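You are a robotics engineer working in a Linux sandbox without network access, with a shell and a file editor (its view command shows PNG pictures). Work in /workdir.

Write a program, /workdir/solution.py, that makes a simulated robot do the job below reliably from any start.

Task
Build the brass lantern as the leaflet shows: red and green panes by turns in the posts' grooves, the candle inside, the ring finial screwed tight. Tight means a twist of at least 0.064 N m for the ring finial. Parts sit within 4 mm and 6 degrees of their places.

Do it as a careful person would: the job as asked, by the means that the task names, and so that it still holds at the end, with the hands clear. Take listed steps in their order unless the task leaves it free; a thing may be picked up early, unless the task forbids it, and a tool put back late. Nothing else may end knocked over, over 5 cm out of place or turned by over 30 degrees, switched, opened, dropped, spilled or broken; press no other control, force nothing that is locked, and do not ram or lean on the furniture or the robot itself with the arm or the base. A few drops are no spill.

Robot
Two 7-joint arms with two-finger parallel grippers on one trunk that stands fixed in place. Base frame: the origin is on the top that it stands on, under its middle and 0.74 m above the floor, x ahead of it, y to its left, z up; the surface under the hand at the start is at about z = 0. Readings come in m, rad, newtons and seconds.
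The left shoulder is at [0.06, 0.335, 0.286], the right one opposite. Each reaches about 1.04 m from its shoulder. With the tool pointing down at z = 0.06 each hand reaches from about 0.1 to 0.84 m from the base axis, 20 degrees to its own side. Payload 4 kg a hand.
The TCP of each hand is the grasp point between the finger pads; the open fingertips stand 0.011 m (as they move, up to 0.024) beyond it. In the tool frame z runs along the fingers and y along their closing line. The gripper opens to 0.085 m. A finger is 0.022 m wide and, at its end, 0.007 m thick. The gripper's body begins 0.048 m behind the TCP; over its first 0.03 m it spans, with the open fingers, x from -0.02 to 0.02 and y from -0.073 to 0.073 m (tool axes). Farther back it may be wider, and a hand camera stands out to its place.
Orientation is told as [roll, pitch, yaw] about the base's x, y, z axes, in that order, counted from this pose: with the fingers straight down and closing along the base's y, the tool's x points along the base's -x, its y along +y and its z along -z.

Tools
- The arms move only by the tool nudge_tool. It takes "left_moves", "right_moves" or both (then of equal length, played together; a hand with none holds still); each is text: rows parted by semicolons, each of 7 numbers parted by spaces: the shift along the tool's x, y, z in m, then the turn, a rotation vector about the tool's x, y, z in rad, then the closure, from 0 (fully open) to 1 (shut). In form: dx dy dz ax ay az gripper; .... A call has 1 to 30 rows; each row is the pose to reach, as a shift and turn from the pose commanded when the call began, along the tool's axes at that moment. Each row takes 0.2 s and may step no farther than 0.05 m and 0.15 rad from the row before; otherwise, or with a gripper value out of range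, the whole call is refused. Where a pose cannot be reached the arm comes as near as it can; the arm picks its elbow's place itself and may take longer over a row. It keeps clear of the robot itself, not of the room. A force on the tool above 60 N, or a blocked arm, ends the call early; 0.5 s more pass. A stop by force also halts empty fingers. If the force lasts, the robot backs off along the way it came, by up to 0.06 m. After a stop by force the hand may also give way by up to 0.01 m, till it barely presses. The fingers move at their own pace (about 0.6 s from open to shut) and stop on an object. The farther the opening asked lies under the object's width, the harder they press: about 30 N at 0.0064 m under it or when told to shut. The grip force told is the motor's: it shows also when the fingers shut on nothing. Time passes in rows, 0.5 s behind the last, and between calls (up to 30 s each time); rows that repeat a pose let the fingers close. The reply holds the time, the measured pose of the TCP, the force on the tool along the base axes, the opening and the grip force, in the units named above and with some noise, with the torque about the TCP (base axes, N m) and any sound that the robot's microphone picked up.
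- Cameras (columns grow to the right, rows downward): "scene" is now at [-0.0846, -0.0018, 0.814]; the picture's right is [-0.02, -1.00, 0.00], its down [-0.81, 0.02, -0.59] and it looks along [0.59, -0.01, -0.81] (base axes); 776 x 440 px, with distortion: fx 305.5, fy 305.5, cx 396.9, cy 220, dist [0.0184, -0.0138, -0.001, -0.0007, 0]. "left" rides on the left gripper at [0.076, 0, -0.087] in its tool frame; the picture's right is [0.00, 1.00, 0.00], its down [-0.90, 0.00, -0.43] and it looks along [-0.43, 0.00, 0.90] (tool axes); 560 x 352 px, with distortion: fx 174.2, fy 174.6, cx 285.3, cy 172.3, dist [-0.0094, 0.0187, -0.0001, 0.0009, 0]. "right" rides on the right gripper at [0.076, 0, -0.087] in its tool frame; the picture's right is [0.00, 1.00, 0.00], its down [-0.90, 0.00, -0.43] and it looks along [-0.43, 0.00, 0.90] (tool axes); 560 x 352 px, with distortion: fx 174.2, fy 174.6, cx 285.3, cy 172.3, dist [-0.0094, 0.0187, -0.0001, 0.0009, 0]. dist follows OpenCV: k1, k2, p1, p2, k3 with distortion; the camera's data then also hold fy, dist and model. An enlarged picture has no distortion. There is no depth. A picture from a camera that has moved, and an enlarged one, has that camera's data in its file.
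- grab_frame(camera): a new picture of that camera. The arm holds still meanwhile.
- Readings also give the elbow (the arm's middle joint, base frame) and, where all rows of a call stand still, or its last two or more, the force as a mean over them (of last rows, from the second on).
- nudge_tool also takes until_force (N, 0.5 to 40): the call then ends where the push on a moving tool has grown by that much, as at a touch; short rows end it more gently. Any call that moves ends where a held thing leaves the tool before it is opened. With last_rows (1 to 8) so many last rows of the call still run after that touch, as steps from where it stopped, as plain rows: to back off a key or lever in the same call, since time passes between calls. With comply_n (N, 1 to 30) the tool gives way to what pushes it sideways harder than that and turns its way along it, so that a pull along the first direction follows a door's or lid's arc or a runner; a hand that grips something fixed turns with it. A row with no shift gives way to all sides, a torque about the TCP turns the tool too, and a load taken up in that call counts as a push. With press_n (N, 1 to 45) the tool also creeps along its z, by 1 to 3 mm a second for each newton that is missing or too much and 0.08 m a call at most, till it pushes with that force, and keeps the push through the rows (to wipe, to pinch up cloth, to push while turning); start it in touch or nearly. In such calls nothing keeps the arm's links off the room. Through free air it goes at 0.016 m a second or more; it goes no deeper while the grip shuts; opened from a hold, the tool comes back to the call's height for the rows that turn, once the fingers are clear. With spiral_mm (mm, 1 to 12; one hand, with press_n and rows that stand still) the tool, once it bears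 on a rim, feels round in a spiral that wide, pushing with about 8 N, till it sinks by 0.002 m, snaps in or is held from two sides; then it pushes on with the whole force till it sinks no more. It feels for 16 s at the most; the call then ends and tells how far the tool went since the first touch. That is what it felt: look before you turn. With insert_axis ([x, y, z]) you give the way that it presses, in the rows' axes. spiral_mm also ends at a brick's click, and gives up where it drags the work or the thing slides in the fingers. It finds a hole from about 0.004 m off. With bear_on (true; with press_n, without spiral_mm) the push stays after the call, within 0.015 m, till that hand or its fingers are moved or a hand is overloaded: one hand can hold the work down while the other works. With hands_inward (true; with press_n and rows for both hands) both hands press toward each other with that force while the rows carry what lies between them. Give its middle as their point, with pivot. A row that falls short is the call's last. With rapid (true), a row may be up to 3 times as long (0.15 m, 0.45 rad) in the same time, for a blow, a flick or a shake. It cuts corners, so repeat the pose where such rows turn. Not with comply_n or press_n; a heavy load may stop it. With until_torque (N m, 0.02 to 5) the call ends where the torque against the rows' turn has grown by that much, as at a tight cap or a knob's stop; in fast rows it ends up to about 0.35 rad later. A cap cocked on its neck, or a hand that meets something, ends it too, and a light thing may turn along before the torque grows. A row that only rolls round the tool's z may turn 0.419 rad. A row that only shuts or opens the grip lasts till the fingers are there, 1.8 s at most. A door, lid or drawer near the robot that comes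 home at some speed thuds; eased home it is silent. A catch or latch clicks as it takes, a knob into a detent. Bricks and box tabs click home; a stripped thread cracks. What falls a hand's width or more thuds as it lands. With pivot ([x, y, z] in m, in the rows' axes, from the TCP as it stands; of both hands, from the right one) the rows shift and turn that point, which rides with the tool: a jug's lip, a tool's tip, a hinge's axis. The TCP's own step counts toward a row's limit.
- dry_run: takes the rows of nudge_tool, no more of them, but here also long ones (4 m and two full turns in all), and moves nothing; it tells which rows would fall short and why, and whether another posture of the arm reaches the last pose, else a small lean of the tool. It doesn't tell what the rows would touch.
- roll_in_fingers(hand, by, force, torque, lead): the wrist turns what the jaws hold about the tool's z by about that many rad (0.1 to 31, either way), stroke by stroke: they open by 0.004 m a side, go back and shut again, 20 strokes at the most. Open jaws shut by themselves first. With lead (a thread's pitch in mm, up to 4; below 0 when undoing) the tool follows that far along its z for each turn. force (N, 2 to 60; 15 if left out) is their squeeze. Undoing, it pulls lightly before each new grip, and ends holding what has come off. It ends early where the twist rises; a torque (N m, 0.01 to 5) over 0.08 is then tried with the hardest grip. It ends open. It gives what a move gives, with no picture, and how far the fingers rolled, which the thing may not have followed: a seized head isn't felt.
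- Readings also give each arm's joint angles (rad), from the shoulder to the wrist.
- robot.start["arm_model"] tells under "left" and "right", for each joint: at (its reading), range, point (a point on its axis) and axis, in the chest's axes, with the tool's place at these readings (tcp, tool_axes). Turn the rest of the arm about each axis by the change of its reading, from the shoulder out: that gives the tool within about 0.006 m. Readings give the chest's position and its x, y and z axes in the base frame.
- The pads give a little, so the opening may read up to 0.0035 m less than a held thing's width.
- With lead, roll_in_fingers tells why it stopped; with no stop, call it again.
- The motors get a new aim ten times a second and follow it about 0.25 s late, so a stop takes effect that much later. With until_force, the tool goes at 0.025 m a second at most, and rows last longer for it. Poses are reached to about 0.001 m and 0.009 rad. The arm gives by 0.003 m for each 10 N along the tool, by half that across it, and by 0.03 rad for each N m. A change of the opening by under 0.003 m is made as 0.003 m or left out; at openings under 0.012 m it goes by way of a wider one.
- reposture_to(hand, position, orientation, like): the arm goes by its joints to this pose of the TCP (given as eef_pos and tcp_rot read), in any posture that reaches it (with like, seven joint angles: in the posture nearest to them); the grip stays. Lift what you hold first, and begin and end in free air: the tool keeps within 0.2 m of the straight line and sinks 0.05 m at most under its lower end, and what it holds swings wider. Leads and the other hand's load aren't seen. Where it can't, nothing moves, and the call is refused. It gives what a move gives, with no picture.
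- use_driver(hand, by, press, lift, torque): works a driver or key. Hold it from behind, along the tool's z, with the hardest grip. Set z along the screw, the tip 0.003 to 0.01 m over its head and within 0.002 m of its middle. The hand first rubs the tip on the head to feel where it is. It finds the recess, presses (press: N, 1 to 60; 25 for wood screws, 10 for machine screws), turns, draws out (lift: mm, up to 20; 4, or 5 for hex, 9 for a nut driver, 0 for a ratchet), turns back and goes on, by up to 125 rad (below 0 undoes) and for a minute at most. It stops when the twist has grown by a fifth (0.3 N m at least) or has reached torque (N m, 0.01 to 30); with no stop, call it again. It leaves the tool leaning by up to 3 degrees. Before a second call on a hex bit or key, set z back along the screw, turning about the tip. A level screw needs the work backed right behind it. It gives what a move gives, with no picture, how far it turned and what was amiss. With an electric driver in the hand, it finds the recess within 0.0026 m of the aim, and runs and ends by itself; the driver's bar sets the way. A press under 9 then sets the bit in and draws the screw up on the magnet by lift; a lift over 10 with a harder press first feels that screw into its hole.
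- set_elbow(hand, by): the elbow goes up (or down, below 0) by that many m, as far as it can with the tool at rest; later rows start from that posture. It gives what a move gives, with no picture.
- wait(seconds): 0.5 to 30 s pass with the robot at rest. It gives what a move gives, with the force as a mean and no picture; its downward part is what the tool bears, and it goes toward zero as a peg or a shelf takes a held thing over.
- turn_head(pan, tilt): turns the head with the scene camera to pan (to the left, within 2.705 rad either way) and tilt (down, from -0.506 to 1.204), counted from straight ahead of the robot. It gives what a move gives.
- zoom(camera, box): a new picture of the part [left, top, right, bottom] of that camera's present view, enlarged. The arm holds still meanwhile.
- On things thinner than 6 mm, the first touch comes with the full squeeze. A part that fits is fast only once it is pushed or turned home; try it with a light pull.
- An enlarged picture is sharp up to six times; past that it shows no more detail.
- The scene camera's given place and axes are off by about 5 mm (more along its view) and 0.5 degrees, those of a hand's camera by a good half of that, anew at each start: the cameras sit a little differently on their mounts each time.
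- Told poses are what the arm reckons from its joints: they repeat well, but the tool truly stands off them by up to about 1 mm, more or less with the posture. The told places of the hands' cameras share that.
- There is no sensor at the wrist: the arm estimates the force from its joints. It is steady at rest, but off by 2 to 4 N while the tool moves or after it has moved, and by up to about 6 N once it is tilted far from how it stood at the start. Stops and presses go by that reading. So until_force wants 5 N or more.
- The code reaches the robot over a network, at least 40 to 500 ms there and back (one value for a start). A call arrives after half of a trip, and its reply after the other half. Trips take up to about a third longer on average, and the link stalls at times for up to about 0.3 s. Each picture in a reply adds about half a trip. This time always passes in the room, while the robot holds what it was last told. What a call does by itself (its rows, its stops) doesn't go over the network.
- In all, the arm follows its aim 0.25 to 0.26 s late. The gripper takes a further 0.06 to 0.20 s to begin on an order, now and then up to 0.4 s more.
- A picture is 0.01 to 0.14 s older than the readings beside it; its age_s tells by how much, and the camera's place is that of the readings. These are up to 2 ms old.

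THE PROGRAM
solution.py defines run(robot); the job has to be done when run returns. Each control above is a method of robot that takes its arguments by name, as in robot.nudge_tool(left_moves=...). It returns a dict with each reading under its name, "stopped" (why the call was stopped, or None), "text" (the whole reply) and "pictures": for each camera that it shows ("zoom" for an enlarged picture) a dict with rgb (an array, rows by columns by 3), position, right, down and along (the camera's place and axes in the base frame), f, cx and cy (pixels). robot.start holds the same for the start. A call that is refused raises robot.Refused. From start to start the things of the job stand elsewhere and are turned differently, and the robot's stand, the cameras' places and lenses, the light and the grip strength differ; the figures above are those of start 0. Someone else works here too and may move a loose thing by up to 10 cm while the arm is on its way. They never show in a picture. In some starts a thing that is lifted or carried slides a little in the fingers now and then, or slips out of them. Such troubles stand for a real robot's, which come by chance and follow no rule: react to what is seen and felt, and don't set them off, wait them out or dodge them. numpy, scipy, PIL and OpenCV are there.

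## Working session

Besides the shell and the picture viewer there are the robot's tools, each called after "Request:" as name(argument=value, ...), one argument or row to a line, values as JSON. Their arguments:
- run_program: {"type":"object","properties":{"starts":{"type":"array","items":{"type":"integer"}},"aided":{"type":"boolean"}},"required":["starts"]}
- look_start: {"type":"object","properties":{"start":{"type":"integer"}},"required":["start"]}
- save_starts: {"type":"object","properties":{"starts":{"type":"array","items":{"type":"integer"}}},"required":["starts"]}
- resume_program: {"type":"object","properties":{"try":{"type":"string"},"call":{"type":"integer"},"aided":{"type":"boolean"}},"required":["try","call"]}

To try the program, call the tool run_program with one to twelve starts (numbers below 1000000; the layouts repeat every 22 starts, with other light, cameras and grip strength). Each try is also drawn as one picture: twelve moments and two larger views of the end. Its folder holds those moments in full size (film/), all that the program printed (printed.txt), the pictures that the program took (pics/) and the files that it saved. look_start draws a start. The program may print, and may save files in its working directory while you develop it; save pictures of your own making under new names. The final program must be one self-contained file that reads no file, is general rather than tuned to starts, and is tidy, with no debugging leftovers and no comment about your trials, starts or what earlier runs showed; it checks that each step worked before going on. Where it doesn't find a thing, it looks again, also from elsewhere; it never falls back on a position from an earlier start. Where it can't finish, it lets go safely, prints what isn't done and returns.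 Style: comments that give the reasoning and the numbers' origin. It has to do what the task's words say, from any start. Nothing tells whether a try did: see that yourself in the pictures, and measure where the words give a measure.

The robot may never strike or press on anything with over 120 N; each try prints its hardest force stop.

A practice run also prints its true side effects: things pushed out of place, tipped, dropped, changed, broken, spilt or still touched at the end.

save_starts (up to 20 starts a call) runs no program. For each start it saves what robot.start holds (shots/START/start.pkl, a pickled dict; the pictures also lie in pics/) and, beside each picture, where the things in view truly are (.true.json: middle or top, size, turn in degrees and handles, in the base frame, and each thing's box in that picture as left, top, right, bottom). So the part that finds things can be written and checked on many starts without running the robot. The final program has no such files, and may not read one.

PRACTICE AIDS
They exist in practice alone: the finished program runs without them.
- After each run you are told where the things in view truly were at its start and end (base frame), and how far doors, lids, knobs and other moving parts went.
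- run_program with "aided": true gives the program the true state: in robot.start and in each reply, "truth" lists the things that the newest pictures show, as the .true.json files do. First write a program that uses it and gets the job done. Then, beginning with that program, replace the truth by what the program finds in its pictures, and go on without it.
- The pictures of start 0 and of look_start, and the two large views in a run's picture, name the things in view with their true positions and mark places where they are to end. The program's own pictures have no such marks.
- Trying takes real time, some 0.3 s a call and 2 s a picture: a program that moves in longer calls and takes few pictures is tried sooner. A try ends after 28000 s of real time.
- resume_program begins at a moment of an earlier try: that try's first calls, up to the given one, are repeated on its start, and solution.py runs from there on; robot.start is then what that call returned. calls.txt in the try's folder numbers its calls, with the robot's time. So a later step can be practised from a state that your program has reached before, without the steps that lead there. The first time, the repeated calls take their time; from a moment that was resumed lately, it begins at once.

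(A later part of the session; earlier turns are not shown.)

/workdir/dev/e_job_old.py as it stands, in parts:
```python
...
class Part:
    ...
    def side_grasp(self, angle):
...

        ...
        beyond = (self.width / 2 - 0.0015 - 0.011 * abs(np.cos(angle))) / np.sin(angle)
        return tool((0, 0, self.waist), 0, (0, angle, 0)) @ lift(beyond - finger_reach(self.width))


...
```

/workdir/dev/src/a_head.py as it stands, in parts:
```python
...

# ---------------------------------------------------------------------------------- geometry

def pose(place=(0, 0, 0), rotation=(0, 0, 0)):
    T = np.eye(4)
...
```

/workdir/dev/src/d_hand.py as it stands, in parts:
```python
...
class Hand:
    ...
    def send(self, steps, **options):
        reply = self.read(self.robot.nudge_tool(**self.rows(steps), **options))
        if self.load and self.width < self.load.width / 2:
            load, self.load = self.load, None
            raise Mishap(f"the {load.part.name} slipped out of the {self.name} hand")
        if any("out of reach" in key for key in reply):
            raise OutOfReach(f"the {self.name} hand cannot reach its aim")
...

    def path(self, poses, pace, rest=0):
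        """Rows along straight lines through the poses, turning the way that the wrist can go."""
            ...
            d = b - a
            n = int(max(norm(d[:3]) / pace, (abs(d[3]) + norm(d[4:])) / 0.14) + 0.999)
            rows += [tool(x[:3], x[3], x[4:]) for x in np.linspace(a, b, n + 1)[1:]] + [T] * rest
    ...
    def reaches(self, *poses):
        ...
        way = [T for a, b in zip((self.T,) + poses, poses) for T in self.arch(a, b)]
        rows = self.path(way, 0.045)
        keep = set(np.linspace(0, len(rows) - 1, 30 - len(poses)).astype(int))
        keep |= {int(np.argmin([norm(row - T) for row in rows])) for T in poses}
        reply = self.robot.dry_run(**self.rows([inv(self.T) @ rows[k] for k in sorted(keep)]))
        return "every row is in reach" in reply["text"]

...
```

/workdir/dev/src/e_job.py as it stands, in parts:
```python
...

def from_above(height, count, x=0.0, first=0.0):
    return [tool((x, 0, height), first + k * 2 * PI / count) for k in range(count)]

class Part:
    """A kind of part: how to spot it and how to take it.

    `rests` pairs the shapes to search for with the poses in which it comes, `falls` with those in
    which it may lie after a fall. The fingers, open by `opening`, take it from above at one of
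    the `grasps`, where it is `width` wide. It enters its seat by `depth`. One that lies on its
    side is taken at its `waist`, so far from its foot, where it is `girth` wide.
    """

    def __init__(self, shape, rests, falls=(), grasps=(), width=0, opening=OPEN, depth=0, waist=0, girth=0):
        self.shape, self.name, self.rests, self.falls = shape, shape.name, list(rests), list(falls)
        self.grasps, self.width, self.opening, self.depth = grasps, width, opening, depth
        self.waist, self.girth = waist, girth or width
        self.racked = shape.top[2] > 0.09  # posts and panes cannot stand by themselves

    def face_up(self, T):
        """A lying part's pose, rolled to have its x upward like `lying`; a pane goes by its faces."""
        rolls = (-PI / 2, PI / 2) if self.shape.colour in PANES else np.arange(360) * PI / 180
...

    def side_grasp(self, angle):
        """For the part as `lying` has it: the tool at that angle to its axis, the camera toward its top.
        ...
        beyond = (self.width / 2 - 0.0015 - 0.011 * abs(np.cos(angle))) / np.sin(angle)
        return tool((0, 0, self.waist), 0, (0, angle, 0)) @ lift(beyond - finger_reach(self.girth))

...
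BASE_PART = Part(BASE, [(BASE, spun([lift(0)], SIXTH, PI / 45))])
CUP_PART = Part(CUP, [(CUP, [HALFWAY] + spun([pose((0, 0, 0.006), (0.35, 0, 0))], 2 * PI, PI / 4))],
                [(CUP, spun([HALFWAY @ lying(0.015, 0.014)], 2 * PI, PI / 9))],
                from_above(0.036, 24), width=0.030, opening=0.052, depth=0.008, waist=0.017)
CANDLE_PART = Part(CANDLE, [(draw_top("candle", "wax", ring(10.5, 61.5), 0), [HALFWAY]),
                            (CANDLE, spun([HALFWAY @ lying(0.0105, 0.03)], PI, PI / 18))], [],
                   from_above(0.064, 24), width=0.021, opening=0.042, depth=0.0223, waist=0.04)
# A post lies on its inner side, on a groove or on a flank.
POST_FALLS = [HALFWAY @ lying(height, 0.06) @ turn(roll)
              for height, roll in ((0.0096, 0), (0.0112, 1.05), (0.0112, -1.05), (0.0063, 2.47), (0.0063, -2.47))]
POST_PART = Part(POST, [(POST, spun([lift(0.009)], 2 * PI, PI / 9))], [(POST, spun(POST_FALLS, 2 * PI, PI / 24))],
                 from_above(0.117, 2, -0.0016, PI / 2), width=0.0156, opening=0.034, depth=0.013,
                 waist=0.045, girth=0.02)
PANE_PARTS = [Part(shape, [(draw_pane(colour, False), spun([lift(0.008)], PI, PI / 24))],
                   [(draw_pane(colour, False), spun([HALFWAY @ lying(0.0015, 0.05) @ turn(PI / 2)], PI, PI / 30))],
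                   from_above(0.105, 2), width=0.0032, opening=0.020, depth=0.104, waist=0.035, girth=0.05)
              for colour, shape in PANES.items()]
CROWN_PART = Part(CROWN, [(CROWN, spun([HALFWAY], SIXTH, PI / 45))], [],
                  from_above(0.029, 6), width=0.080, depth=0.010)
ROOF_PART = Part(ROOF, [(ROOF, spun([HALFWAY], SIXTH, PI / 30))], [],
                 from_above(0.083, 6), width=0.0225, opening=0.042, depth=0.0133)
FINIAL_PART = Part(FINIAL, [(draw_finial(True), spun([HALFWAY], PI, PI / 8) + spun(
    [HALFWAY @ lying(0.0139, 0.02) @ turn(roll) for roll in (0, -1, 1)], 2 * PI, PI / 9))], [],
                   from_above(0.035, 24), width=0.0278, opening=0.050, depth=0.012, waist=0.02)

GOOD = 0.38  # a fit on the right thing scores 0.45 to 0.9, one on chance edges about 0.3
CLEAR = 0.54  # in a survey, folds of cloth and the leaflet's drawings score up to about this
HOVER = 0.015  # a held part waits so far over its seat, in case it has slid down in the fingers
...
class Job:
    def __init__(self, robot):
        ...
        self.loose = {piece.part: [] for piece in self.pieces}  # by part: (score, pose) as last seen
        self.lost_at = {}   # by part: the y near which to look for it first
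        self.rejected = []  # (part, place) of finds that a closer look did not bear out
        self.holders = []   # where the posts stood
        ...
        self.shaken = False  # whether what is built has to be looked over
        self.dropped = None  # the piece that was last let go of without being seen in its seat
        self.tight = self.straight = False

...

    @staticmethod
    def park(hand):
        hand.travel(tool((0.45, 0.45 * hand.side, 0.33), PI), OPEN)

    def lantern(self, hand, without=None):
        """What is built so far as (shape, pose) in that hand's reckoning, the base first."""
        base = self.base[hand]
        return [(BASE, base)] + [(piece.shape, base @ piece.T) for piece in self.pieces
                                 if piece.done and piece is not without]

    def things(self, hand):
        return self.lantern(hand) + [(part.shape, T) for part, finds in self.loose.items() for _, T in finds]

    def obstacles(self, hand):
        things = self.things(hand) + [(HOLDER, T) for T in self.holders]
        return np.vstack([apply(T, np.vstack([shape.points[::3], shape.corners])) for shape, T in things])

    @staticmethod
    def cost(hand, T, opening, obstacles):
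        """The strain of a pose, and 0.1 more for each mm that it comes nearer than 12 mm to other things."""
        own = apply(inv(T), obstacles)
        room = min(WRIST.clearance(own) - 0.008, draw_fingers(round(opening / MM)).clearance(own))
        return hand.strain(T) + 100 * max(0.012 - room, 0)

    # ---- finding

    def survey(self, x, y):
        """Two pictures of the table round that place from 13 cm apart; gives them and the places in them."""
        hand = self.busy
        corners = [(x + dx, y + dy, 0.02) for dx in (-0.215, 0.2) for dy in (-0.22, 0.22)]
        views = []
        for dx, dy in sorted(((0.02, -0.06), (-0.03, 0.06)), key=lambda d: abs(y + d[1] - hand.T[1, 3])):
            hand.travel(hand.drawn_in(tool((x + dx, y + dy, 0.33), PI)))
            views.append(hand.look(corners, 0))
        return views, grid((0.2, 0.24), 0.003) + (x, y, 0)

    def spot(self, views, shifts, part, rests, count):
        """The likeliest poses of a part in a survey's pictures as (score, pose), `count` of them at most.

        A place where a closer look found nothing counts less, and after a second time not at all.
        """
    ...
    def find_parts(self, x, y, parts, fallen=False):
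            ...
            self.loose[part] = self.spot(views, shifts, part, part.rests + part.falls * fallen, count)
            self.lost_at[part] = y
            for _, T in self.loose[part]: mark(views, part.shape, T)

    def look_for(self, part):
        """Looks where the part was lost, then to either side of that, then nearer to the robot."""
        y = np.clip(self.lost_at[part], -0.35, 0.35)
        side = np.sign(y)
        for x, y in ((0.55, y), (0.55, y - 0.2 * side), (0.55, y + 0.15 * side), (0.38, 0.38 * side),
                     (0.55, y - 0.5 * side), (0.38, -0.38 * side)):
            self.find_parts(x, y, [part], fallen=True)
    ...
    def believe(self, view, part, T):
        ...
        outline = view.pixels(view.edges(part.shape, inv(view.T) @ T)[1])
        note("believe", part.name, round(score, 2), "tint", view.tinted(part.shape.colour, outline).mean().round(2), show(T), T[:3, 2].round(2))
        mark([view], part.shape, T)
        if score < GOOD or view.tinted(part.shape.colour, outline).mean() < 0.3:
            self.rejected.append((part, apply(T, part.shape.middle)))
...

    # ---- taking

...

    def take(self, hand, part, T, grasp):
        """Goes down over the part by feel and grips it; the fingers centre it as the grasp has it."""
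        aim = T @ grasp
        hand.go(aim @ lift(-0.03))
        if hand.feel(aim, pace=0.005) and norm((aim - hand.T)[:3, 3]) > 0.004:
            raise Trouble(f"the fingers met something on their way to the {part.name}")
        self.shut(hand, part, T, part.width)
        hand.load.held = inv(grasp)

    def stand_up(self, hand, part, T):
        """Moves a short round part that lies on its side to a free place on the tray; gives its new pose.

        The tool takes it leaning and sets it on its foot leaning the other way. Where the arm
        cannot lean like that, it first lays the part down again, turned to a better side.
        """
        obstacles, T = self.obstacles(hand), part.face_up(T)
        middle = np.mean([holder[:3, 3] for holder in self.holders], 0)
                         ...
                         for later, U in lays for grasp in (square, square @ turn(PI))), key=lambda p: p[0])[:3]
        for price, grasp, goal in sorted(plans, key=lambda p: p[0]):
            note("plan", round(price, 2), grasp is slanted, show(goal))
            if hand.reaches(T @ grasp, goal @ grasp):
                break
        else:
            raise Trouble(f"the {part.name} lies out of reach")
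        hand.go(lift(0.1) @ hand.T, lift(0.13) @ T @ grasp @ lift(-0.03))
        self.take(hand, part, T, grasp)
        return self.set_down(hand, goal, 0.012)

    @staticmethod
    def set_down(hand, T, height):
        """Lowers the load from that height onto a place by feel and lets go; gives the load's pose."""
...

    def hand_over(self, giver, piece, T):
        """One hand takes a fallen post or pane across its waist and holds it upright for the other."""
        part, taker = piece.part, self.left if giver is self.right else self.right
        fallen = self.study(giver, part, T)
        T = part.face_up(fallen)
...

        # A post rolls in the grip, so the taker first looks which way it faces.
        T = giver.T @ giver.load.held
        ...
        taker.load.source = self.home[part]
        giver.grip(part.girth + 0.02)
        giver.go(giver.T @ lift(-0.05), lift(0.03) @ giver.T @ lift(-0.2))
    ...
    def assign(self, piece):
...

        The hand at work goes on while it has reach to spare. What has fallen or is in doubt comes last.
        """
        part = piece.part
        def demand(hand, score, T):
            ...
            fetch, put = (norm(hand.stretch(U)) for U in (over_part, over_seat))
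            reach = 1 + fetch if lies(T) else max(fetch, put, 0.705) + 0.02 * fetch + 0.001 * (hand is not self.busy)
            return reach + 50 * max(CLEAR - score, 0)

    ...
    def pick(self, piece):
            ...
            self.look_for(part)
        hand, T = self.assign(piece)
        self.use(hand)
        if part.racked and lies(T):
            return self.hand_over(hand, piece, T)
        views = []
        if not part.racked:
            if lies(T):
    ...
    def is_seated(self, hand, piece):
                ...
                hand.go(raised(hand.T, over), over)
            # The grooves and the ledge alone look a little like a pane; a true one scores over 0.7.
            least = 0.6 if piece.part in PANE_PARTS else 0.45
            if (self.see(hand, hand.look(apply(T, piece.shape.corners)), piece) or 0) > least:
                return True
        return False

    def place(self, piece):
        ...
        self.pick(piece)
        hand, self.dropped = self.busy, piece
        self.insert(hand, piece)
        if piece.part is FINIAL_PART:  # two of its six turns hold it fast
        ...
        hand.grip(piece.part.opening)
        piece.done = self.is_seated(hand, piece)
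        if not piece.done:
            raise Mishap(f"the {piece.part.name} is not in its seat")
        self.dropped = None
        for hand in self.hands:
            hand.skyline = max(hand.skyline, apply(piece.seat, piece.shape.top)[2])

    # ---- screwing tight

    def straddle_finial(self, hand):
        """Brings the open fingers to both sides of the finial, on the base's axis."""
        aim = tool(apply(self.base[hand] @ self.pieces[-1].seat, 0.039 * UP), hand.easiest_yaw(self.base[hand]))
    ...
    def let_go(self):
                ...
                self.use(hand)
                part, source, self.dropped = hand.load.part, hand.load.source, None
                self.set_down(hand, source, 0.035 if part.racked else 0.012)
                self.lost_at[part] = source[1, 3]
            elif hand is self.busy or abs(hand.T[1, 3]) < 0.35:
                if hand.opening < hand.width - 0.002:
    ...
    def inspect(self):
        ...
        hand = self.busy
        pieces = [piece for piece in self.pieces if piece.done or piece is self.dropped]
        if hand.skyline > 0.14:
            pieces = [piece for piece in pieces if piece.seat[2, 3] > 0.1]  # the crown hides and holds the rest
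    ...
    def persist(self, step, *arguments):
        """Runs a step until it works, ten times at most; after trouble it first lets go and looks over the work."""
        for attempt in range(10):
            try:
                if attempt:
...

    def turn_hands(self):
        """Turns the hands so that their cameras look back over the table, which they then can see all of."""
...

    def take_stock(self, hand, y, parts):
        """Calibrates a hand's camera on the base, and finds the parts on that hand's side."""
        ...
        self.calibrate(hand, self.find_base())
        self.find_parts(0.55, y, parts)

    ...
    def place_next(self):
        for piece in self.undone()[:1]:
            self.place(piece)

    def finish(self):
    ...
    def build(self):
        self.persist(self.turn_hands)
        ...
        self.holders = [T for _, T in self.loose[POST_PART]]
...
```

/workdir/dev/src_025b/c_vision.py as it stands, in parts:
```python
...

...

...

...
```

```bash
cd /workdir; rm -rf dev/src_025b; cp -r dev/src dev/src_026; python3 - <<'E'
p='/workdir/dev/src/e_job.py'; s=open(p).read()
def rep(a,b):
    global s
    assert s.count(a)==1,(s.count(a),a)
    s=s.replace(a,b)
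def between(a,b): return s[s.index(a):s.index(b)]

rep('''def from_above(''','''def askew(T):
    """In its rack a post or pane leans by 3 degrees at most."""
    return tilt_of(T) > np.radians(7)


def toppled(shape, tilts, rolls, heights):
    """The shape rolled about its axis and tilted (degrees), over the origin, with its lowest corner at the heights."""
    poses = [pose(rotation=(0, tilt, 0)) @ turn(roll) for tilt, roll in np.radians(list(product(tilts, rolls)))]
    return [pose((*-apply(T, shape.middle)[:2], height - apply(T, shape.corners)[:, 2].min())) @ T
            for T, height in product(poses, heights)]


def from_above(''')
rep(between('class Part:','    def side_grasp('),'''class Part:
    """A kind of part: how to spot it and how to take it.

    `rests` pairs the shapes to search for with the poses in which it comes, `falls` with those in
    which it may lie after a fall. A fit on it scores at least `least`, which is three quarters of
    its usual score. The fingers, open by `opening`, take it from above at one of the `grasps`,
    where it is `width` wide. It enters its seat by `depth`. A short one that lies on its side is
    taken at its `waist`, so far from its foot.
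    """

    def __init__(self, shape, rests, falls=(), least=0, grasps=(), width=0, opening=OPEN, depth=0, waist=0):
        self.shape, self.name, self.rests, self.falls = shape, shape.name, list(rests), list(falls)
        self.least, self.grasps, self.width, self.opening = least, grasps, width, opening
        self.depth, self.waist = depth, waist
        self.racked = shape.top[2] > 0.09  # posts and panes cannot stand by themselves

''')
rep('''lift(beyond - finger_reach(self.girth))''','''lift(beyond - finger_reach(self.width))''')
rep('''def askew(T):''','''def face_up(T):
    """The pose rolled about its axis to have its x upward, like `lying`."""
    return T @ turn(np.arctan2(T[2, 1], T[2, 0]))


def askew(T):''')
rep(between('CUP_PART = Part(','GOOD = 0.38'),'''CUP_PART = Part(CUP, [(CUP, [HALFWAY] + spun([pose((0, 0, 0.006), (0.35, 0, 0))], 2 * PI, PI / 4))],
                [(CUP, spun([HALFWAY @ lying(0.015, 0.014)], 2 * PI, PI / 9))], 0.54,
                from_above(0.036, 24), width=0.030, opening=0.052, depth=0.008, waist=0.017)
CANDLE_PART = Part(CANDLE, [(draw_top("candle", "wax", ring(10.5, 61.5), 0), [HALFWAY]),
                            (CANDLE, spun([HALFWAY @ lying(0.0105, 0.03)], PI, PI / 18))], [], 0.6,
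                   from_above(0.064, 24), width=0.021, opening=0.042, depth=0.0223, waist=0.04)
# A fallen post or pane may lean on its fellows, or lie across the holders and ribs, which are 14 mm high.
TILTS, HEIGHTS = (12, 22, 32, 43, 55, 67, 79, 90), (0.004, 0.018)
POST_FALLS = toppled(POST, TILTS, range(0, 360, 60), HEIGHTS[:1]) + toppled(POST, [90], range(0, 360, 60), HEIGHTS[1:])
POST_PART = Part(POST, [(POST, spun([lift(0.009)], 2 * PI, PI / 9))], [(POST, spun(POST_FALLS, 2 * PI, PI / 24))], 0.45,
                 from_above(0.117, 2, -0.0016, PI / 2), width=0.0156, opening=0.034, depth=0.013)
PANE_FALLS = [T for tilts, rolls in ((TILTS, [90]), (TILTS[-3:], (68, 112)), ([90], (0, 22, 45)))
              for T in toppled(PANES["red"], tilts, rolls, HEIGHTS)]
PANE_PARTS = [Part(shape, [(draw_pane(colour, False), spun([lift(0.008)], PI, PI / 24))],
                   [(draw_pane(colour, False), spun(PANE_FALLS, 2 * PI, PI / 24))], 0.6,
                   from_above(0.105, 2), width=0.0032, opening=0.020, depth=0.104)
              for colour, shape in PANES.items()]
CROWN_PART = Part(CROWN, [(CROWN, spun([HALFWAY], SIXTH, PI / 45))], [], 0.45,
                  from_above(0.029, 6), width=0.080, depth=0.010)
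ROOF_PART = Part(ROOF, [(ROOF, spun([HALFWAY], SIXTH, PI / 30))], [], 0.4,
                 from_above(0.083, 6), width=0.0225, opening=0.042, depth=0.0133)
FINIAL_PART = Part(FINIAL, [(draw_finial(True), spun([HALFWAY], PI, PI / 8) + spun(
    [HALFWAY @ lying(0.0139, 0.02) @ turn(roll) for roll in (0, -1, 1)], 2 * PI, PI / 9))], [], 0.45,
                   from_above(0.035, 24), width=0.0278, opening=0.050, depth=0.012, waist=0.02)

''')
rep('''        self.lost_at = {}   # by part: the y near which to look for it first
''','''        self.lost_at = {}   # by part: the place near which to look for it first
        self.tried = []     # the tool's poses at all grasps begun so far
        self.attempt = 0    # how often the present step has failed
''')
rep('''        self.dropped = None  # the piece that was last let go of without being seen in its seat
''','''        self.astray = None   # the piece that was being fetched and has not been seen in its seat
''')
rep(between('    @staticmethod\n    def cost(','    # ---- finding'),'''    def cost(self, hand, T, opening, obstacles):
        """The strain of a pose, and more for coming near other things or for having been tried before.

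        Each mm under 12 mm of room counts 0.1, each under 2 mm counts 1.
        """
        own = apply(inv(T), obstacles)
        room = min(WRIST.clearance(own) - 0.008, draw_fingers(round(opening / MM)).clearance(own))
        tries = sum(norm((T - U)[:3, 3]) < 0.012 and norm((T - U)[:3, :3]) < 0.25 for U in self.tried)
        return hand.strain(T) + 100 * max(0.012 - room, 0) + 900 * max(0.002 - room, 0) + 0.4 * tries ** 2

''')
rep('''            self.lost_at[part] = y
''','''            self.lost_at[part] = np.array([x, y, 0])
''')
rep('''        y = np.clip(self.lost_at[part], -0.35, 0.35)
        side = np.sign(y)
        for x, y in ((0.55, y), (0.55, y - 0.2 * side), (0.55, y + 0.15 * side), (0.38, 0.38 * side),
                     (0.55, y - 0.5 * side), (0.38, -0.38 * side)):''','''        x, y = np.clip(self.lost_at[part][:2], (0.47, -0.35), (0.55, 0.35))
        side = np.sign(y)
        for x, y in ((x, y), (0.53, y - 0.2 * side), (0.55, y + 0.15 * side), (0.38, 0.38 * side),
                     (0.53, y - 0.5 * side), (0.38, -0.38 * side)):''')
rep(between('    @staticmethod\n    def settle(','    # ---- taking'),'''    @staticmethod
    def settle(views, part, T, reach=0.006):
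        """The best fit near a pose, as (score, pose); a lying part is also tried end for end."""
        shape, middle = part.shape, apply(T, part.shape.middle)
        turns = np.outer(np.linspace(-0.2, 0.2, 9), UP)
        if lies(T):
            poses = turned(T, middle, np.vstack([turns, turns + PI * UP]))
        elif part is POST_PART:  # from afar it does not show which way a post faces
            poses = turned(T, middle, np.outer(np.arange(-PI, PI, 0.1), UP))
        else:
            poses = turned(T, middle, turns if shape.period else grid(0.2, 0.2))
        sigma = IN_RACK if part.racked and len(views) == 1 else LOOSE
        if len(views) > 1:
            poses = [lift(h) @ U for U in poses for h in (-0.004, 0, 0.004)]
        finds = search(views, shape, poses, grid(reach, 0.0015), 0.0015)
        return max((refine(views, shape, U, sigma) for _, U in finds), key=lambda f: f[0])

    def believe(self, view, part, T):
        """Makes sure that the picture shows the part's edges and its colour at that pose."""
        score, _ = refine([view], part.shape, T, FIXED, (0.4,))
        outline = view.pixels(view.edges(part.shape, inv(view.T) @ T)[1])
        note("believe", part.name, round(score, 2), "tint", view.tinted(part.shape.colour, outline).mean().round(2), show(T), T[:3, 2].round(2))
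        mark([view], part.shape, T)
        if score < part.least or view.tinted(part.shape.colour, outline).mean() < 0.3:
            self.rejected.append((part, apply(T, part.shape.middle)))
            raise Trouble(f"the {part.name} is not where it was seen")

    def recognise(self, hand, part, T, yaw):
        """A closer picture from beside a short part tells how it lies; gives its pose and the view."""
        place = apply(T, part.shape.middle) * (1, 1, 0)
        high = tool(place + 0.19 * UP, yaw)
        sides = [high @ pose(shift) for shift in ((-0.08, 0, 0), (-0.03, 0.09, 0), (-0.03, -0.09, 0))]
        hand.travel(min(sides, key=lambda U: max(norm(hand.stretch(U)), 0.67)), part.opening)
        view = hand.look(apply(T, part.shape.corners), 0.03)
        finds = [find for shape, poses in part.falls + part.rests for flat in (False, True)
                 for find in search([view], shape, [U for U in poses if lies(U) == flat],
                                    grid(0.024, 0.003) + place, 0.003, 2, coloured=True)]
        _, T = max((self.settle([view], part, U) for _, U in finds), key=lambda f: f[0], default=(0, T))
        self.believe(view, part, T)
        return T, view

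    def measure(self, hand, part, T, yaw, views):
        """Goes close over the part and adds a last picture to the views; gives the part's pose."""
        shape = part.shape
        top = apply(T, shape.middle) + 0.02 * UP if lies(T) else apply(T, shape.top)
        over = tool(top + 0.045 * UP, yaw)
        if views:
            hand.go(raised(over, hand.T), over)
        else:
            hand.travel(over, part.opening)
        view = hand.look(apply(T, shape.corners), 0.015)
        _, T = self.settle(views + [view], part, T, 0.006 if views else 0.012)
        # The last picture must bear it out alone, since the part may just have been moved.
        self.believe(view, part, T)
        return T

    def study(self, hand, part, T):
        """Two close pictures of a short part that may lie on its side, from a side with room; gives its pose."""
        obstacles, place = self.obstacles(hand), apply(T, part.shape.middle) + 0.06 * UP
        yaw = min(np.arange(12) * PI / 6, key=lambda yaw: self.cost(hand, tool(place, yaw), part.opening, obstacles))
        T, view = self.recognise(hand, part, T, yaw)
        return self.measure(hand, part, T, yaw, [view])

    def study_fallen(self, hand, part, place):
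        """Finds a post or pane that stands, leans or lies within 7 cm of that place; gives its pose.

        The pictures are taken from both ends of the rack's slots, so that the other panes hide little.
        """
        place, views = place * (1, 1, 0), []
        along = yaw_of(self.home.get(part, turn(PI / 2))) if part in PANE_PARTS else PI / 2
        overs = [hand.drawn_in(tool(place + 0.18 * UP, yaw) @ pose((-0.03, 0, 0))) for yaw in (along, along + PI)]
        for over in sorted(overs, key=lambda U: abs(hand.winding(U)[1] - hand.winding(hand.T)[1])):
            hand.travel(over, OPEN)
            views.append(hand.look(place + ring(0.11, 0.03), 0))
        return self.fit_fallen(hand, views, part, place)

    def fit_fallen(self, hand, views, part, place):
        for view in views:
            view.count_glare(part.shape.colour)
            for shape, T in self.things(hand):
                view.ignore(shape, T)
        (shape, rests), (_, falls) = part.rests + part.falls

        def fitted(T):
            score, T = refine(views, shape, T, LOOSE, (2, 1.4, 1, 0.7, 0.5, 0.4))
            return score + np.nansum([match(view, shape, T, np.zeros((1, 3)), 0.002, True) for view in views]), T

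        finds = search(views, shape, rests + falls, grid(0.07, 0.004) + place, 0.004, 12, coloured=True)
        _, T = max((fitted(T) for _, T in finds), key=lambda f: f[0], default=(0, pose(place)))
        if part is POST_PART:  # which end is its foot, and which way it faces, shows only in a finer search
            ways = [U @ turn(roll) for U in ends(part, T) for roll in np.arange(0, 2 * PI, 0.2)]
            finds = search(views, shape, ways, grid(0.0046, 0.0015), 0.0015, 8)
            _, T = max((fitted(U) for _, U in finds), key=lambda f: f[0])
        note("fallen", part.name, [round(float(refine([view], shape, T, FIXED, (0.4,))[0]), 2) for view in views], "mid", (apply(T, shape.middle) * 1000).round(1), T[:3, 2].round(2), T[:3, 0].round(2))
        mark(views, shape, T)
        if refine(views, shape, T, FIXED, (0.4,))[0] < 0.8 * part.least:  # other things may hide some of it
            self.rejected.append((part, place))
            raise Trouble(f"the {part.name} is not where it fell")
        return T

''')
rep('''def from_above(''','''def ends(part, T):
    """The pose, and the pose end for end."""
    return [T, T @ pose(part.shape.top, (PI, 0, 0))]


def from_above(''')
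rep(between('    def take(self, hand','    def stand_up('),'''    def take(self, hand, part, T, grasp):
        """Goes down over the part by feel and grips it; the fingers centre it as the grasp has it.

        A finger may come down on a tray's edge beside the part; 7.5 mm short still gives a grip.
        """
        aim = T @ grasp
        self.tried.append(aim)
        hand.go(aim @ lift(-0.03))
        short = (inv(hand.T) @ aim)[2, 3] if hand.feel(aim, pace=0.005) else 0
        if short > 0.0075:
            raise Trouble(f"the fingers met something on their way to the {part.name}")
        self.shut(hand, part, T, part.width)
        hand.load.held = lift(short) @ inv(grasp)

''')
rep('''self.obstacles(hand), part.face_up(T)''','''self.obstacles(hand), face_up(T)''')
rep(between('''        for price, grasp, goal in sorted(plans''','''    @staticmethod
    def set_down'''),'''        for price, grasp, goal in sorted(plans, key=lambda p: p[0]):
            note("plan", round(price, 2), grasp is slanted, show(goal))
            if hand.reaches(T @ grasp @ lift(-0.03), goal @ grasp):
                break
        else:
            raise Trouble(f"the {part.name} lies out of reach")
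        self.tried += [T @ grasp, goal @ grasp]
        hand.travel(T @ grasp @ lift(-0.03))
        self.take(hand, part, T, grasp)
        return self.set_down(hand, goal, 0.012)

''')
rep(between('    def hand_over(','        # A post rolls in the grip'),'''    def ways_up(self, hand, part, fallen):
        """All ways to take up a fallen post or pane, as (extra price, its pose, grasp, width there, where it goes).

        A steep one is taken by its top as usual. A pane that leans on its neighbour leaves no room
        for that; it is taken by its edges and stood back in its rack. A flat one is taken across,
        near its foot, and held upright for the other hand.
        """
        if part is POST_PART:
            sides = [(fallen, inv(fallen) @ face_up(fallen), 0.02, 0.012)]
        else:  # by its edges, or by its faces if it stands on a long edge
            sides = [(T, turn(k * PI / 2), *((0.05, 0.012) if k % 2 else (part.width, -0.005)))
                     for T in ends(part, fallen) for k in range(4)]
        for T, side, width, beyond in sides:
            def across(height, angle, spin):
                """The fingertips pass the part's axis by `beyond`; spun, the camera faces the foot."""
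                grasp = tool(height * UP, 0, (0, np.radians(angle), 0)) @ turn(spin)
                return side @ grasp @ lift(beyond - finger_reach(width))

            for grasp in part.grasps:
                yield 0, T, grasp, part.width, None
            # Held there, the camera hangs 2 cm over the posts, and the tool points at the other hand.
            for height, angle, heading in product((0.022, 0.035, 0.048), (60, 75, 90), (0.5, 0.62, 0.38)):
                upright = pose((0.47, -0.08 * hand.side, 0.255 - height)) @ turn(heading * PI * hand.side)
                extra = 0.6 + 0.01 * (90 - angle) + 5 * abs(height - 0.035) + abs(heading - 0.5)
                yield extra, T, across(height, angle, PI), width, upright @ inv(side)
            if width == 0.05:
                for height, angle, spin, facing in product((0.06, 0.075), (0, 10, 20, 30, 40), (0, PI), (0, PI)):
                    yield 0.5 + 0.005 * angle, T, across(height, angle, spin), width, self.home[part] @ turn(facing)

    def rescue(self, hand, piece, place):
        """Takes up a post or pane that has fallen near that place, in the cheapest way within reach."""
        part, astray, self.astray = piece.part, self.astray, None
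        fallen = self.study_fallen(hand, part, place)
        self.astray, self.lost_at[part] = astray, apply(fallen, part.shape.middle)
        obstacles, plans = self.obstacles(hand), []
        for extra, T, grasp, width, goal in self.ways_up(hand, part, fallen):
            lean = norm(split(T @ grasp)[2])
            if lean < 0.7:  # any farther, and the hand would come down on the table
                there = self.cost(hand, goal @ grasp, width + 0.014, obstacles) if goal is not None else 0
                here = max(self.cost(hand, T @ grasp, opening, obstacles) for opening in (width, width + 0.016))
                plans.append((extra + 0.5 * lean + here + there, T, grasp, width, goal))
        for price, T, grasp, width, goal in sorted(plans, key=lambda p: p[0])[:12]:
            note("way", round(price, 2), width, show(T @ grasp), "held", show(inv(grasp)), None if goal is None else show(goal))
            if hand.reaches(T @ grasp @ lift(-0.04), *([] if goal is None else [goal @ grasp])):
                break
        else:
            raise Trouble(f"the {part.name} lies out of reach")
        self.tried.append(T @ grasp)
        hand.travel(T @ grasp @ lift(-0.04), width + 0.016)
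        # It goes down until the fingertips meet what the part lies on, since a flat pane has only 3 mm to hold it by.
        hand.feel(T @ grasp)
        self.shut(hand, part, T, width, 0.005 if part is POST_PART else 0.002)
        if goal is None:
            hand.load.source = self.home.get(part, T)
        elif goal[2, 3] > 0.1:
            hand.travel(goal @ inv(hand.load.held))
            self.hand_over(hand, piece)
        else:
            T = self.measure(hand, part, self.set_down(hand, goal, 0.035), split(goal @ part.grasps[0])[1], [])
            self.take(hand, part, T, self.choose_grasp(hand, piece, T))

    def hand_over(self, giver, piece):
        """The other hand takes the post or pane that this one holds upright."""
        part, taker = piece.part, self.left if giver is self.right else self.right
''')
rep('''        part, taker = piece.part, self.left if giver is self.right else self.right
        # A post rolls''','''        part, taker = piece.part, self.left if giver is self.right else self.right
        # A post rolls''')
rep('''        giver.grip(part.girth + 0.02)''','''        giver.grip(giver.width + 0.02)''')
rep('''        The hand at work goes on while it has reach to spare. What has fallen or is in doubt comes last.
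''','''        The hand at work goes on while it has reach to spare. What has fallen may be in the others'
        way and comes first, unless the step has failed three times. What is in doubt comes last.
''')
rep('''            reach = 1 + fetch if lies(T) else max(fetch, put, 0.705) + 0.02 * fetch + 0.001 * (hand is not self.busy)
''','''            reach = max(fetch, put, 0.705) + 0.02 * fetch + 0.001 * (hand is not self.busy)
            if lies(T) or part.racked and askew(T):
                reach = fetch + (1 if self.attempt > 3 else -1)
''')
rep(between('''        hand, T = self.assign(piece)''','''        views = []
        if not part.racked:'''),'''        hand, T = self.assign(piece)
        self.astray, self.lost_at[part] = piece, apply(T, part.shape.middle)
        self.use(hand)
        if part.racked and askew(T):
            return self.rescue(hand, piece, self.lost_at[part])
''')
rep('''            # The grooves and the ledge alone look a little like a pane; a true one scores over 0.7.
            least = 0.6 if piece.part in PANE_PARTS else 0.45
            if (self.see(hand, hand.look(apply(T, piece.shape.corners)), piece) or 0) > least:
                return True
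''','''            if (self.see(hand, hand.look(apply(T, piece.shape.corners)), piece) or 0) > piece.part.least:
                return True
''')
rep('''        hand, self.dropped = self.busy, piece
''','''        hand = self.busy
''')
rep('''        if not piece.done:
            raise Mishap(f"the {piece.part.name} is not in its seat")
        self.dropped = None
''','''        if not piece.done:
            self.lost_at[piece.part] = hand.T[:3, 3]
            raise Mishap(f"the {piece.part.name} is not in its seat")
        self.astray = None
''')
rep('''                part, source, self.dropped = hand.load.part, hand.load.source, None
                self.set_down(hand, source, 0.035 if part.racked else 0.012)
                self.lost_at[part] = source[1, 3]
''','''                part, source = hand.load.part, hand.load.source
                self.lost_at[part] = apply(self.set_down(hand, source, 0.012 + 0.023 * part.racked), part.shape.middle)
''')
rep('''        pieces = [piece for piece in self.pieces if piece.done or piece is self.dropped]
''','''        pieces = [piece for piece in self.pieces if piece.done or piece is self.astray
                  and norm((self.lost_at[piece.part] - (self.base[hand] @ piece.seat)[:3, 3])[:2]) < 0.04]
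''')
rep('''                piece.done = self.is_seated(hand, piece)
        self.dropped = None
''','''                piece.done = self.is_seated(hand, piece)

    def recover(self):
        """Lets go, looks over the work if it may have suffered, and notes where to look for a lost post or pane."""
        self.let_go()
        if self.shaken and len(self.base) == 2:
            self.inspect()
        piece, self.astray, self.shaken = self.astray, None, False
        if piece and piece.part.racked and not piece.done:
            self.loose[piece.part].append((CLEAR, pose(self.lost_at[piece.part] * (1, 1, 0)) @ lying(0.02, 0.05)))
''')
rep(between('''        for attempt in range(10):
            try:''','''    def turn_hands('''),'''        for self.attempt in range(10):
            try:
                if self.attempt:
                    self.recover()
                return step(*arguments)
            except (Trouble, self.robot.Refused) as trouble:
                print(f"Trouble: {trouble}.")
                note("TROUBLE", trouble)
                self.shaken |= isinstance(trouble, Mishap)
                if isinstance(trouble, Slip):
                    self.lost_at[trouble.part] = trouble.place
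        raise Trouble("the same step failed ten times")

''')
rep('''        """Runs a step until it works, ten times at most; after trouble it first lets go and looks over the work."""''','''        """Runs a step until it works, ten times at most."""''')
rep('''    def take_stock(self, hand, y, parts):''','''    def take_stock(self, hand, x, y, parts):''')
rep('''        self.find_parts(0.55, y, parts)''','''        self.find_parts(x, y, parts)''')
rep('''        self.persist(self.take_stock, self.left, 0.26, [CROWN_PART, *PANE_PARTS])
        self.persist(self.take_stock, self.right, -0.33, [POST_PART, ROOF_PART, CANDLE_PART, CUP_PART, FINIAL_PART])''','''        self.persist(self.take_stock, self.left, 0.5, 0.26, [CROWN_PART, *PANE_PARTS])
        self.persist(self.take_stock, self.right, 0.55, -0.33,
                     [POST_PART, ROOF_PART, CANDLE_PART, CUP_PART, FINIAL_PART])''')
rep('''        for piece in self.undone()[:1]:
            self.place(piece)
''','''        """The panes' order is free, and one that keeps failing may be easier once the other colour is gone."""
        undone = self.undone()
        if self.attempt > 5 and undone and undone[0].part in PANE_PARTS:
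            undone = [piece for piece in undone if piece.part in PANE_PARTS and piece.part is not undone[0].part] + undone
        for piece in undone[:1]:
            self.place(piece)
''')
open(p,'w').write(s)

p='/workdir/dev/src/a_head.py'; s=open(p).read()
rep('''

# ---------------------------------------------------------------------------------- geometry''','''

class Slip(Mishap):
    """A part fell out of the fingers over that place."""

    def __init__(self, part, place):
        super().__init__(f"the {part.name} slipped out of the fingers")
        self.part, self.place = part, place


# ---------------------------------------------------------------------------------- geometry''')
open(p,'w').write(s)

p='/workdir/dev/src/d_hand.py'; s=open(p).read()
rep('''        if self.load and self.width < self.load.width / 2:
            load, self.load = self.load, None
            raise Mishap(f"the {load.part.name} slipped out of the {self.name} hand")
''','''        if self.load and self.width < self.load.width / 2:
            load, self.load = self.load, None
            raise Slip(load.part, apply(self.T @ load.held, load.part.shape.middle))
''')
rep('''    def path(self, poses, pace, rest=0):''','''    def path(self, poses, pace, rest=0, turning=0.14):''')
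rep('''(abs(d[3]) + norm(d[4:])) / 0.14)''','''(abs(d[3]) + norm(d[4:])) / turning)''')
rep('''        rows = self.path(way, 0.045)
        keep = set(np.linspace(0, len(rows) - 1, 30 - len(poses)).astype(int))
        keep |= {int(np.argmin([norm(row - T) for row in rows])) for T in poses}
        reply = self.robot.dry_run(**self.rows([inv(self.T) @ rows[k] for k in sorted(keep)]))
''','''        reply = self.robot.dry_run(**self.rows([inv(self.T) @ T for T in self.path(way, 1, turning=1.2)]))
''')
open(p,'w').write(s)

p='/workdir/dev/src/c_vision.py'; s=open(p).read()
rep('''    def ignore(self, shape, T):''','''    def count_glare(self, colour):
        """A pane that lies flat may mirror a lamp; what is white then counts as nearly its colour."""
        if colour in PANES:
            self.paint(colour)[(self.paint("wax") == 1) & (self.rgb.min(2) > 200)] = 0.7

    def ignore(self, shape, T):''')
rep('''    def tinted(self, colour, pixels):
        """How much of the colour there is within 3 pixels of each of the pixels."""
        return self.sample(cv2.dilate(self.paint(colour), np.ones((7, 7))), pixels)
''','''    def tint(self, colour):
        """For each pixel, how much of the colour there is within 3 pixels of it."""
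        return cv2.dilate(self.paint(colour), np.ones((7, 7)))
''')
rep('''    found = []
    for T in poses:
        live = shifts
        if coloured:
            for view in views:
                for count_of_marks, least in ((3, 0.2), (15, 0.5)):
                    marks = apply(T, shape.points[::len(shape.points) // count_of_marks])
                    live = live[view.tinted(shape.colour, view.project(marks + live[:, None])).mean(1) > least]
''','''    found, tints = [], [(view, view.tint(shape.colour)) for view in views if coloured]
    for T in poses:
        live = shifts
        for (view, tint), (count_of_marks, least) in product(tints, ((3, 0.2), (15, 0.5))):
            marks = apply(T, shape.points[::len(shape.points) // count_of_marks])
            live = live[view.sample(tint, view.project(marks + live[:, None])).mean(1) > least]
''')
open(p,'w').write(s)
p='/workdir/dev/src/e_job.py'; s=open(p).read()
rep('''        note("believe", part.name, round(score, 2), "tint", view.tinted(part.shape.colour, outline).mean().round(2), show(T), T[:3, 2].round(2))''','''        tint = view.sample(view.tint(part.shape.colour), outline).mean() if len(outline) else 0
        note("believe", part.name, round(score, 2), "tint", round(float(tint), 2), show(T), T[:3, 2].round(2))''')
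rep('''view.tinted(part.shape.colour, outline).mean() < 0.3''','''tint < 0.3''')
open(p,'w').write(s)
p='/workdir/dev/src/z_dev.py'; s=open(p).read()
rep('''lost={p.name: float(y) for p, y in j.lost_at.items()}''','''lost={p.name: L(y) for p, y in j.lost_at.items()}''')
rep('''{P[n]: y for n, y in s["lost"].items()}''','''{P[n]: A(y) if np.ndim(y) else A([0.5, y, 0]) for n, y in s["lost"].items()}''')
open(p,'w').write(s)
E
grep -n 'dropped\|girth\|tinted' dev/src/[a-e]_*.py; time dev/build.sh
cat > dev/t_fall.py <<'E'
exec(open('/workdir/dev/t_scr.py').read().split("if __name__")[0])
import time
def note(*a): print(*a)
MK=[]
def mark(vs,shape,T): MK.extend(overlay(v,[(shape,T)]) for v in vs)
def fake(things):
    j=Job.__new__(Job); j.things=lambda h:things; j.rejected=[]; return j
if __name__=='__main__':
  G=(PANES['green'],pose((.515,.245,.008))@turn(np.radians(89)))
  for run,calls,part,place,th in (('026_start74',(259,261),PANE_PARTS[0],(.619,.244,0),[G]),('026_start74',(251,253),PANE_PARTS[0],(.619,.244,0),[G]),('026_start81',(293,295),PANE_PARTS[1],(.54,.254,0),[])):
    t=time.process_time()
    try: fake(th).fit_fallen(None,views(run,calls),part,np.array(place))
    except Trouble as e: print(e)
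    print(round(time.process_time()-t,1),'s')
  save(MK,2,k=0.8)
E
python3 dev/t_fall.py
```

```text
fallen red pane [0.86, 0.85] mid [582.2 242.4  52.6] [-0.76  0.01  0.65] [-0.01 -1.   -0.  ]
12.7 s
fallen red pane [0.74, 0.85] mid [581.9 242.9  53. ] [-0.76  0.01  0.65] [-0.03 -1.   -0.02]
6.8 s
fallen green pane [0.75, 0.85] mid [489.7 255.7  24. ] [ 1.   -0.06 -0.02] [ 0.06  1.   -0.02]
24.6 s
real	0m0.947s
user	0m0.985s
sys	0m0.077s
```

View /workdir/view/a.png

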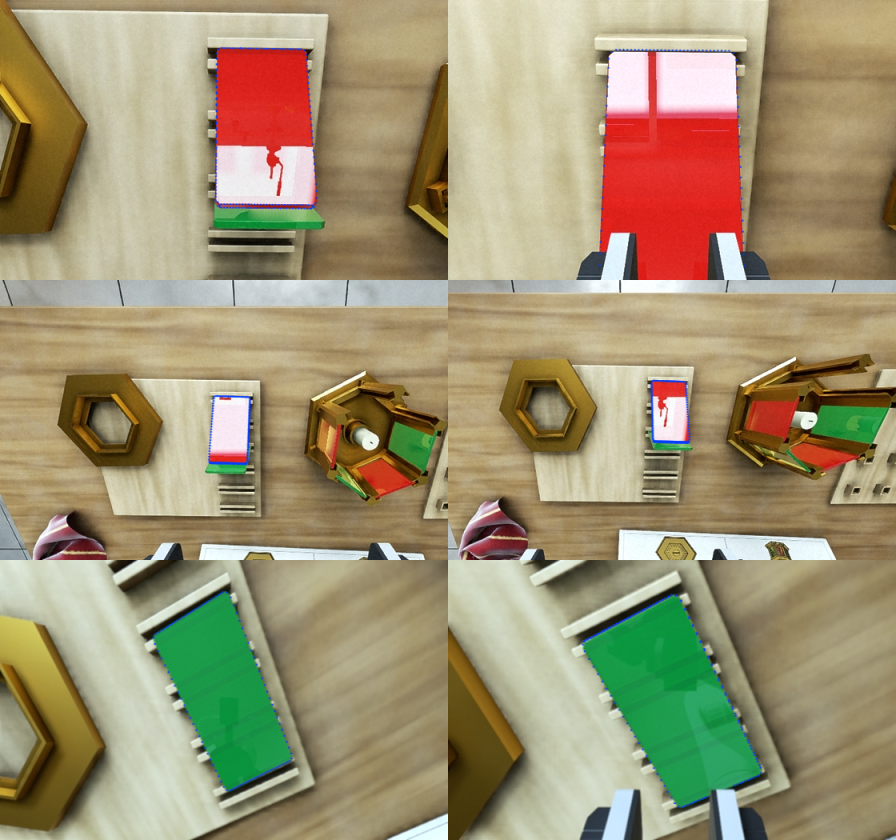

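```bash
cd /workdir; wc dev/src/*; cat dev/build.sh; cat dev/src/a_head.py
```

```text
   105    445   3021 dev/src/a_head.py
   276   1384  10959 dev/src/b_shapes.py
   245   1660  12819 dev/src/c_vision.py
   208   1358  10350 dev/src/d_hand.py
   998   6934  54170 dev/src/e_job.py
    26    226   1696 dev/src/t_a.py
     8     50    438 dev/src/t_fin.py
    27   1161   8541 dev/src/t_gen.py
    15     93    831 dev/src/t_x.py
    56    516   3990 dev/src/z_dev.py
  1964  13827 106815 total
#!/bin/bash
cd /workdir/dev/src; cat a_head.py b_shapes.py c_vision.py d_hand.py e_job.py $1 z_dev.py > /workdir/solution.py; cd /workdir; python3 -c "import solution"; rm -rf __pycache__ log.txt
"""Builds the brass lantern: cup, candle, six posts, six panes, crown, roof, ring finial.

Every part is found by matching an edge model of it in the hand cameras' pictures, and is fetched
by the hand that reaches both it and its seat best. Before a part goes in, one picture shows both
the part in the fingers and its seat, so that slips in the grip and the arm's own errors drop out.
It then goes in by feel, and another picture checks that it sits. After any trouble the hands let
go, the work is looked over, the part is looked for anew and the step is done again.

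Lengths are in m, except in the parts' drawings, which are in mm. A pose is a 4 x 4 matrix.
"""
from collections import Counter
from contextlib import suppress
from functools import cache
from itertools import product

import cv2
import numpy as np
from numpy.linalg import inv, norm
from scipy.optimize import least_squares
from scipy.spatial import ConvexHull
from scipy.spatial.transform import Rotation

MM = 1e-3
PI = np.pi
SIXTH = PI / 3
UP = np.array([0.0, 0.0, 1.0])


class Trouble(Exception):
    """A step did not work; the message says how."""


class OutOfReach(Trouble):
    """The arm stopped short of its aim."""


class Mishap(Trouble):
    """Something fell, stuck or was bumped, so what is already built may have suffered."""


class Slip(Mishap):
    """A part fell out of the fingers over that place."""

    def __init__(self, part, place):
        super().__init__(f"the {part.name} slipped out of the fingers")
        self.part, self.place = part, place


# ---------------------------------------------------------------------------------- geometry

def pose(place=(0, 0, 0), rotation=(0, 0, 0)):
    T = np.eye(4)
    T[:3, :3] = cv2.Rodrigues(np.array(rotation, float))[0]
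    T[:3, 3] = place
    return T


def turn(angle):
    return pose(rotation=(0, 0, angle))


def lift(height):
    return pose((0, 0, height))


def raised(T, other):
    """The pose lifted to the other's height, if it is lower than that."""
    return lift(max(other[2, 3] - T[2, 3], 0)) @ T


def apply(T, points):
    return np.asarray(points, float) @ T[:3, :3].T + T[:3, 3]


def unit(v):
    return v / np.maximum(norm(v, axis=-1, keepdims=True), 1e-12)


def wrap(angle, period=2 * PI):
    return (angle + period / 2) % period - period / 2


def rotation_of(T):
    return Rotation.from_matrix(T[:3, :3]).as_rotvec()


def yaw_of(T):
    return np.arctan2(T[1, 0], T[0, 0])


def tilt_of(T):
    return np.arccos(np.clip(T[2, 2], -1, 1))


def swing(a, b):
    """The shortest rotation vector that takes direction a to direction b."""
    axis = np.cross(a, b)
    return unit(axis) * np.arctan2(norm(axis), np.dot(a, b))


def grid(reach, step, axes=((1, 0, 0), (0, 1, 0))):
    """Shifts on a grid along two axes, up to `reach` (one figure or one for each) either way."""
    a, b = (np.arange(-int(r / step), int(r / step) + 1) * step for r in np.broadcast_to(reach, 2))
    return np.array(list(product(a, b))) @ np.array(axes, float)
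```

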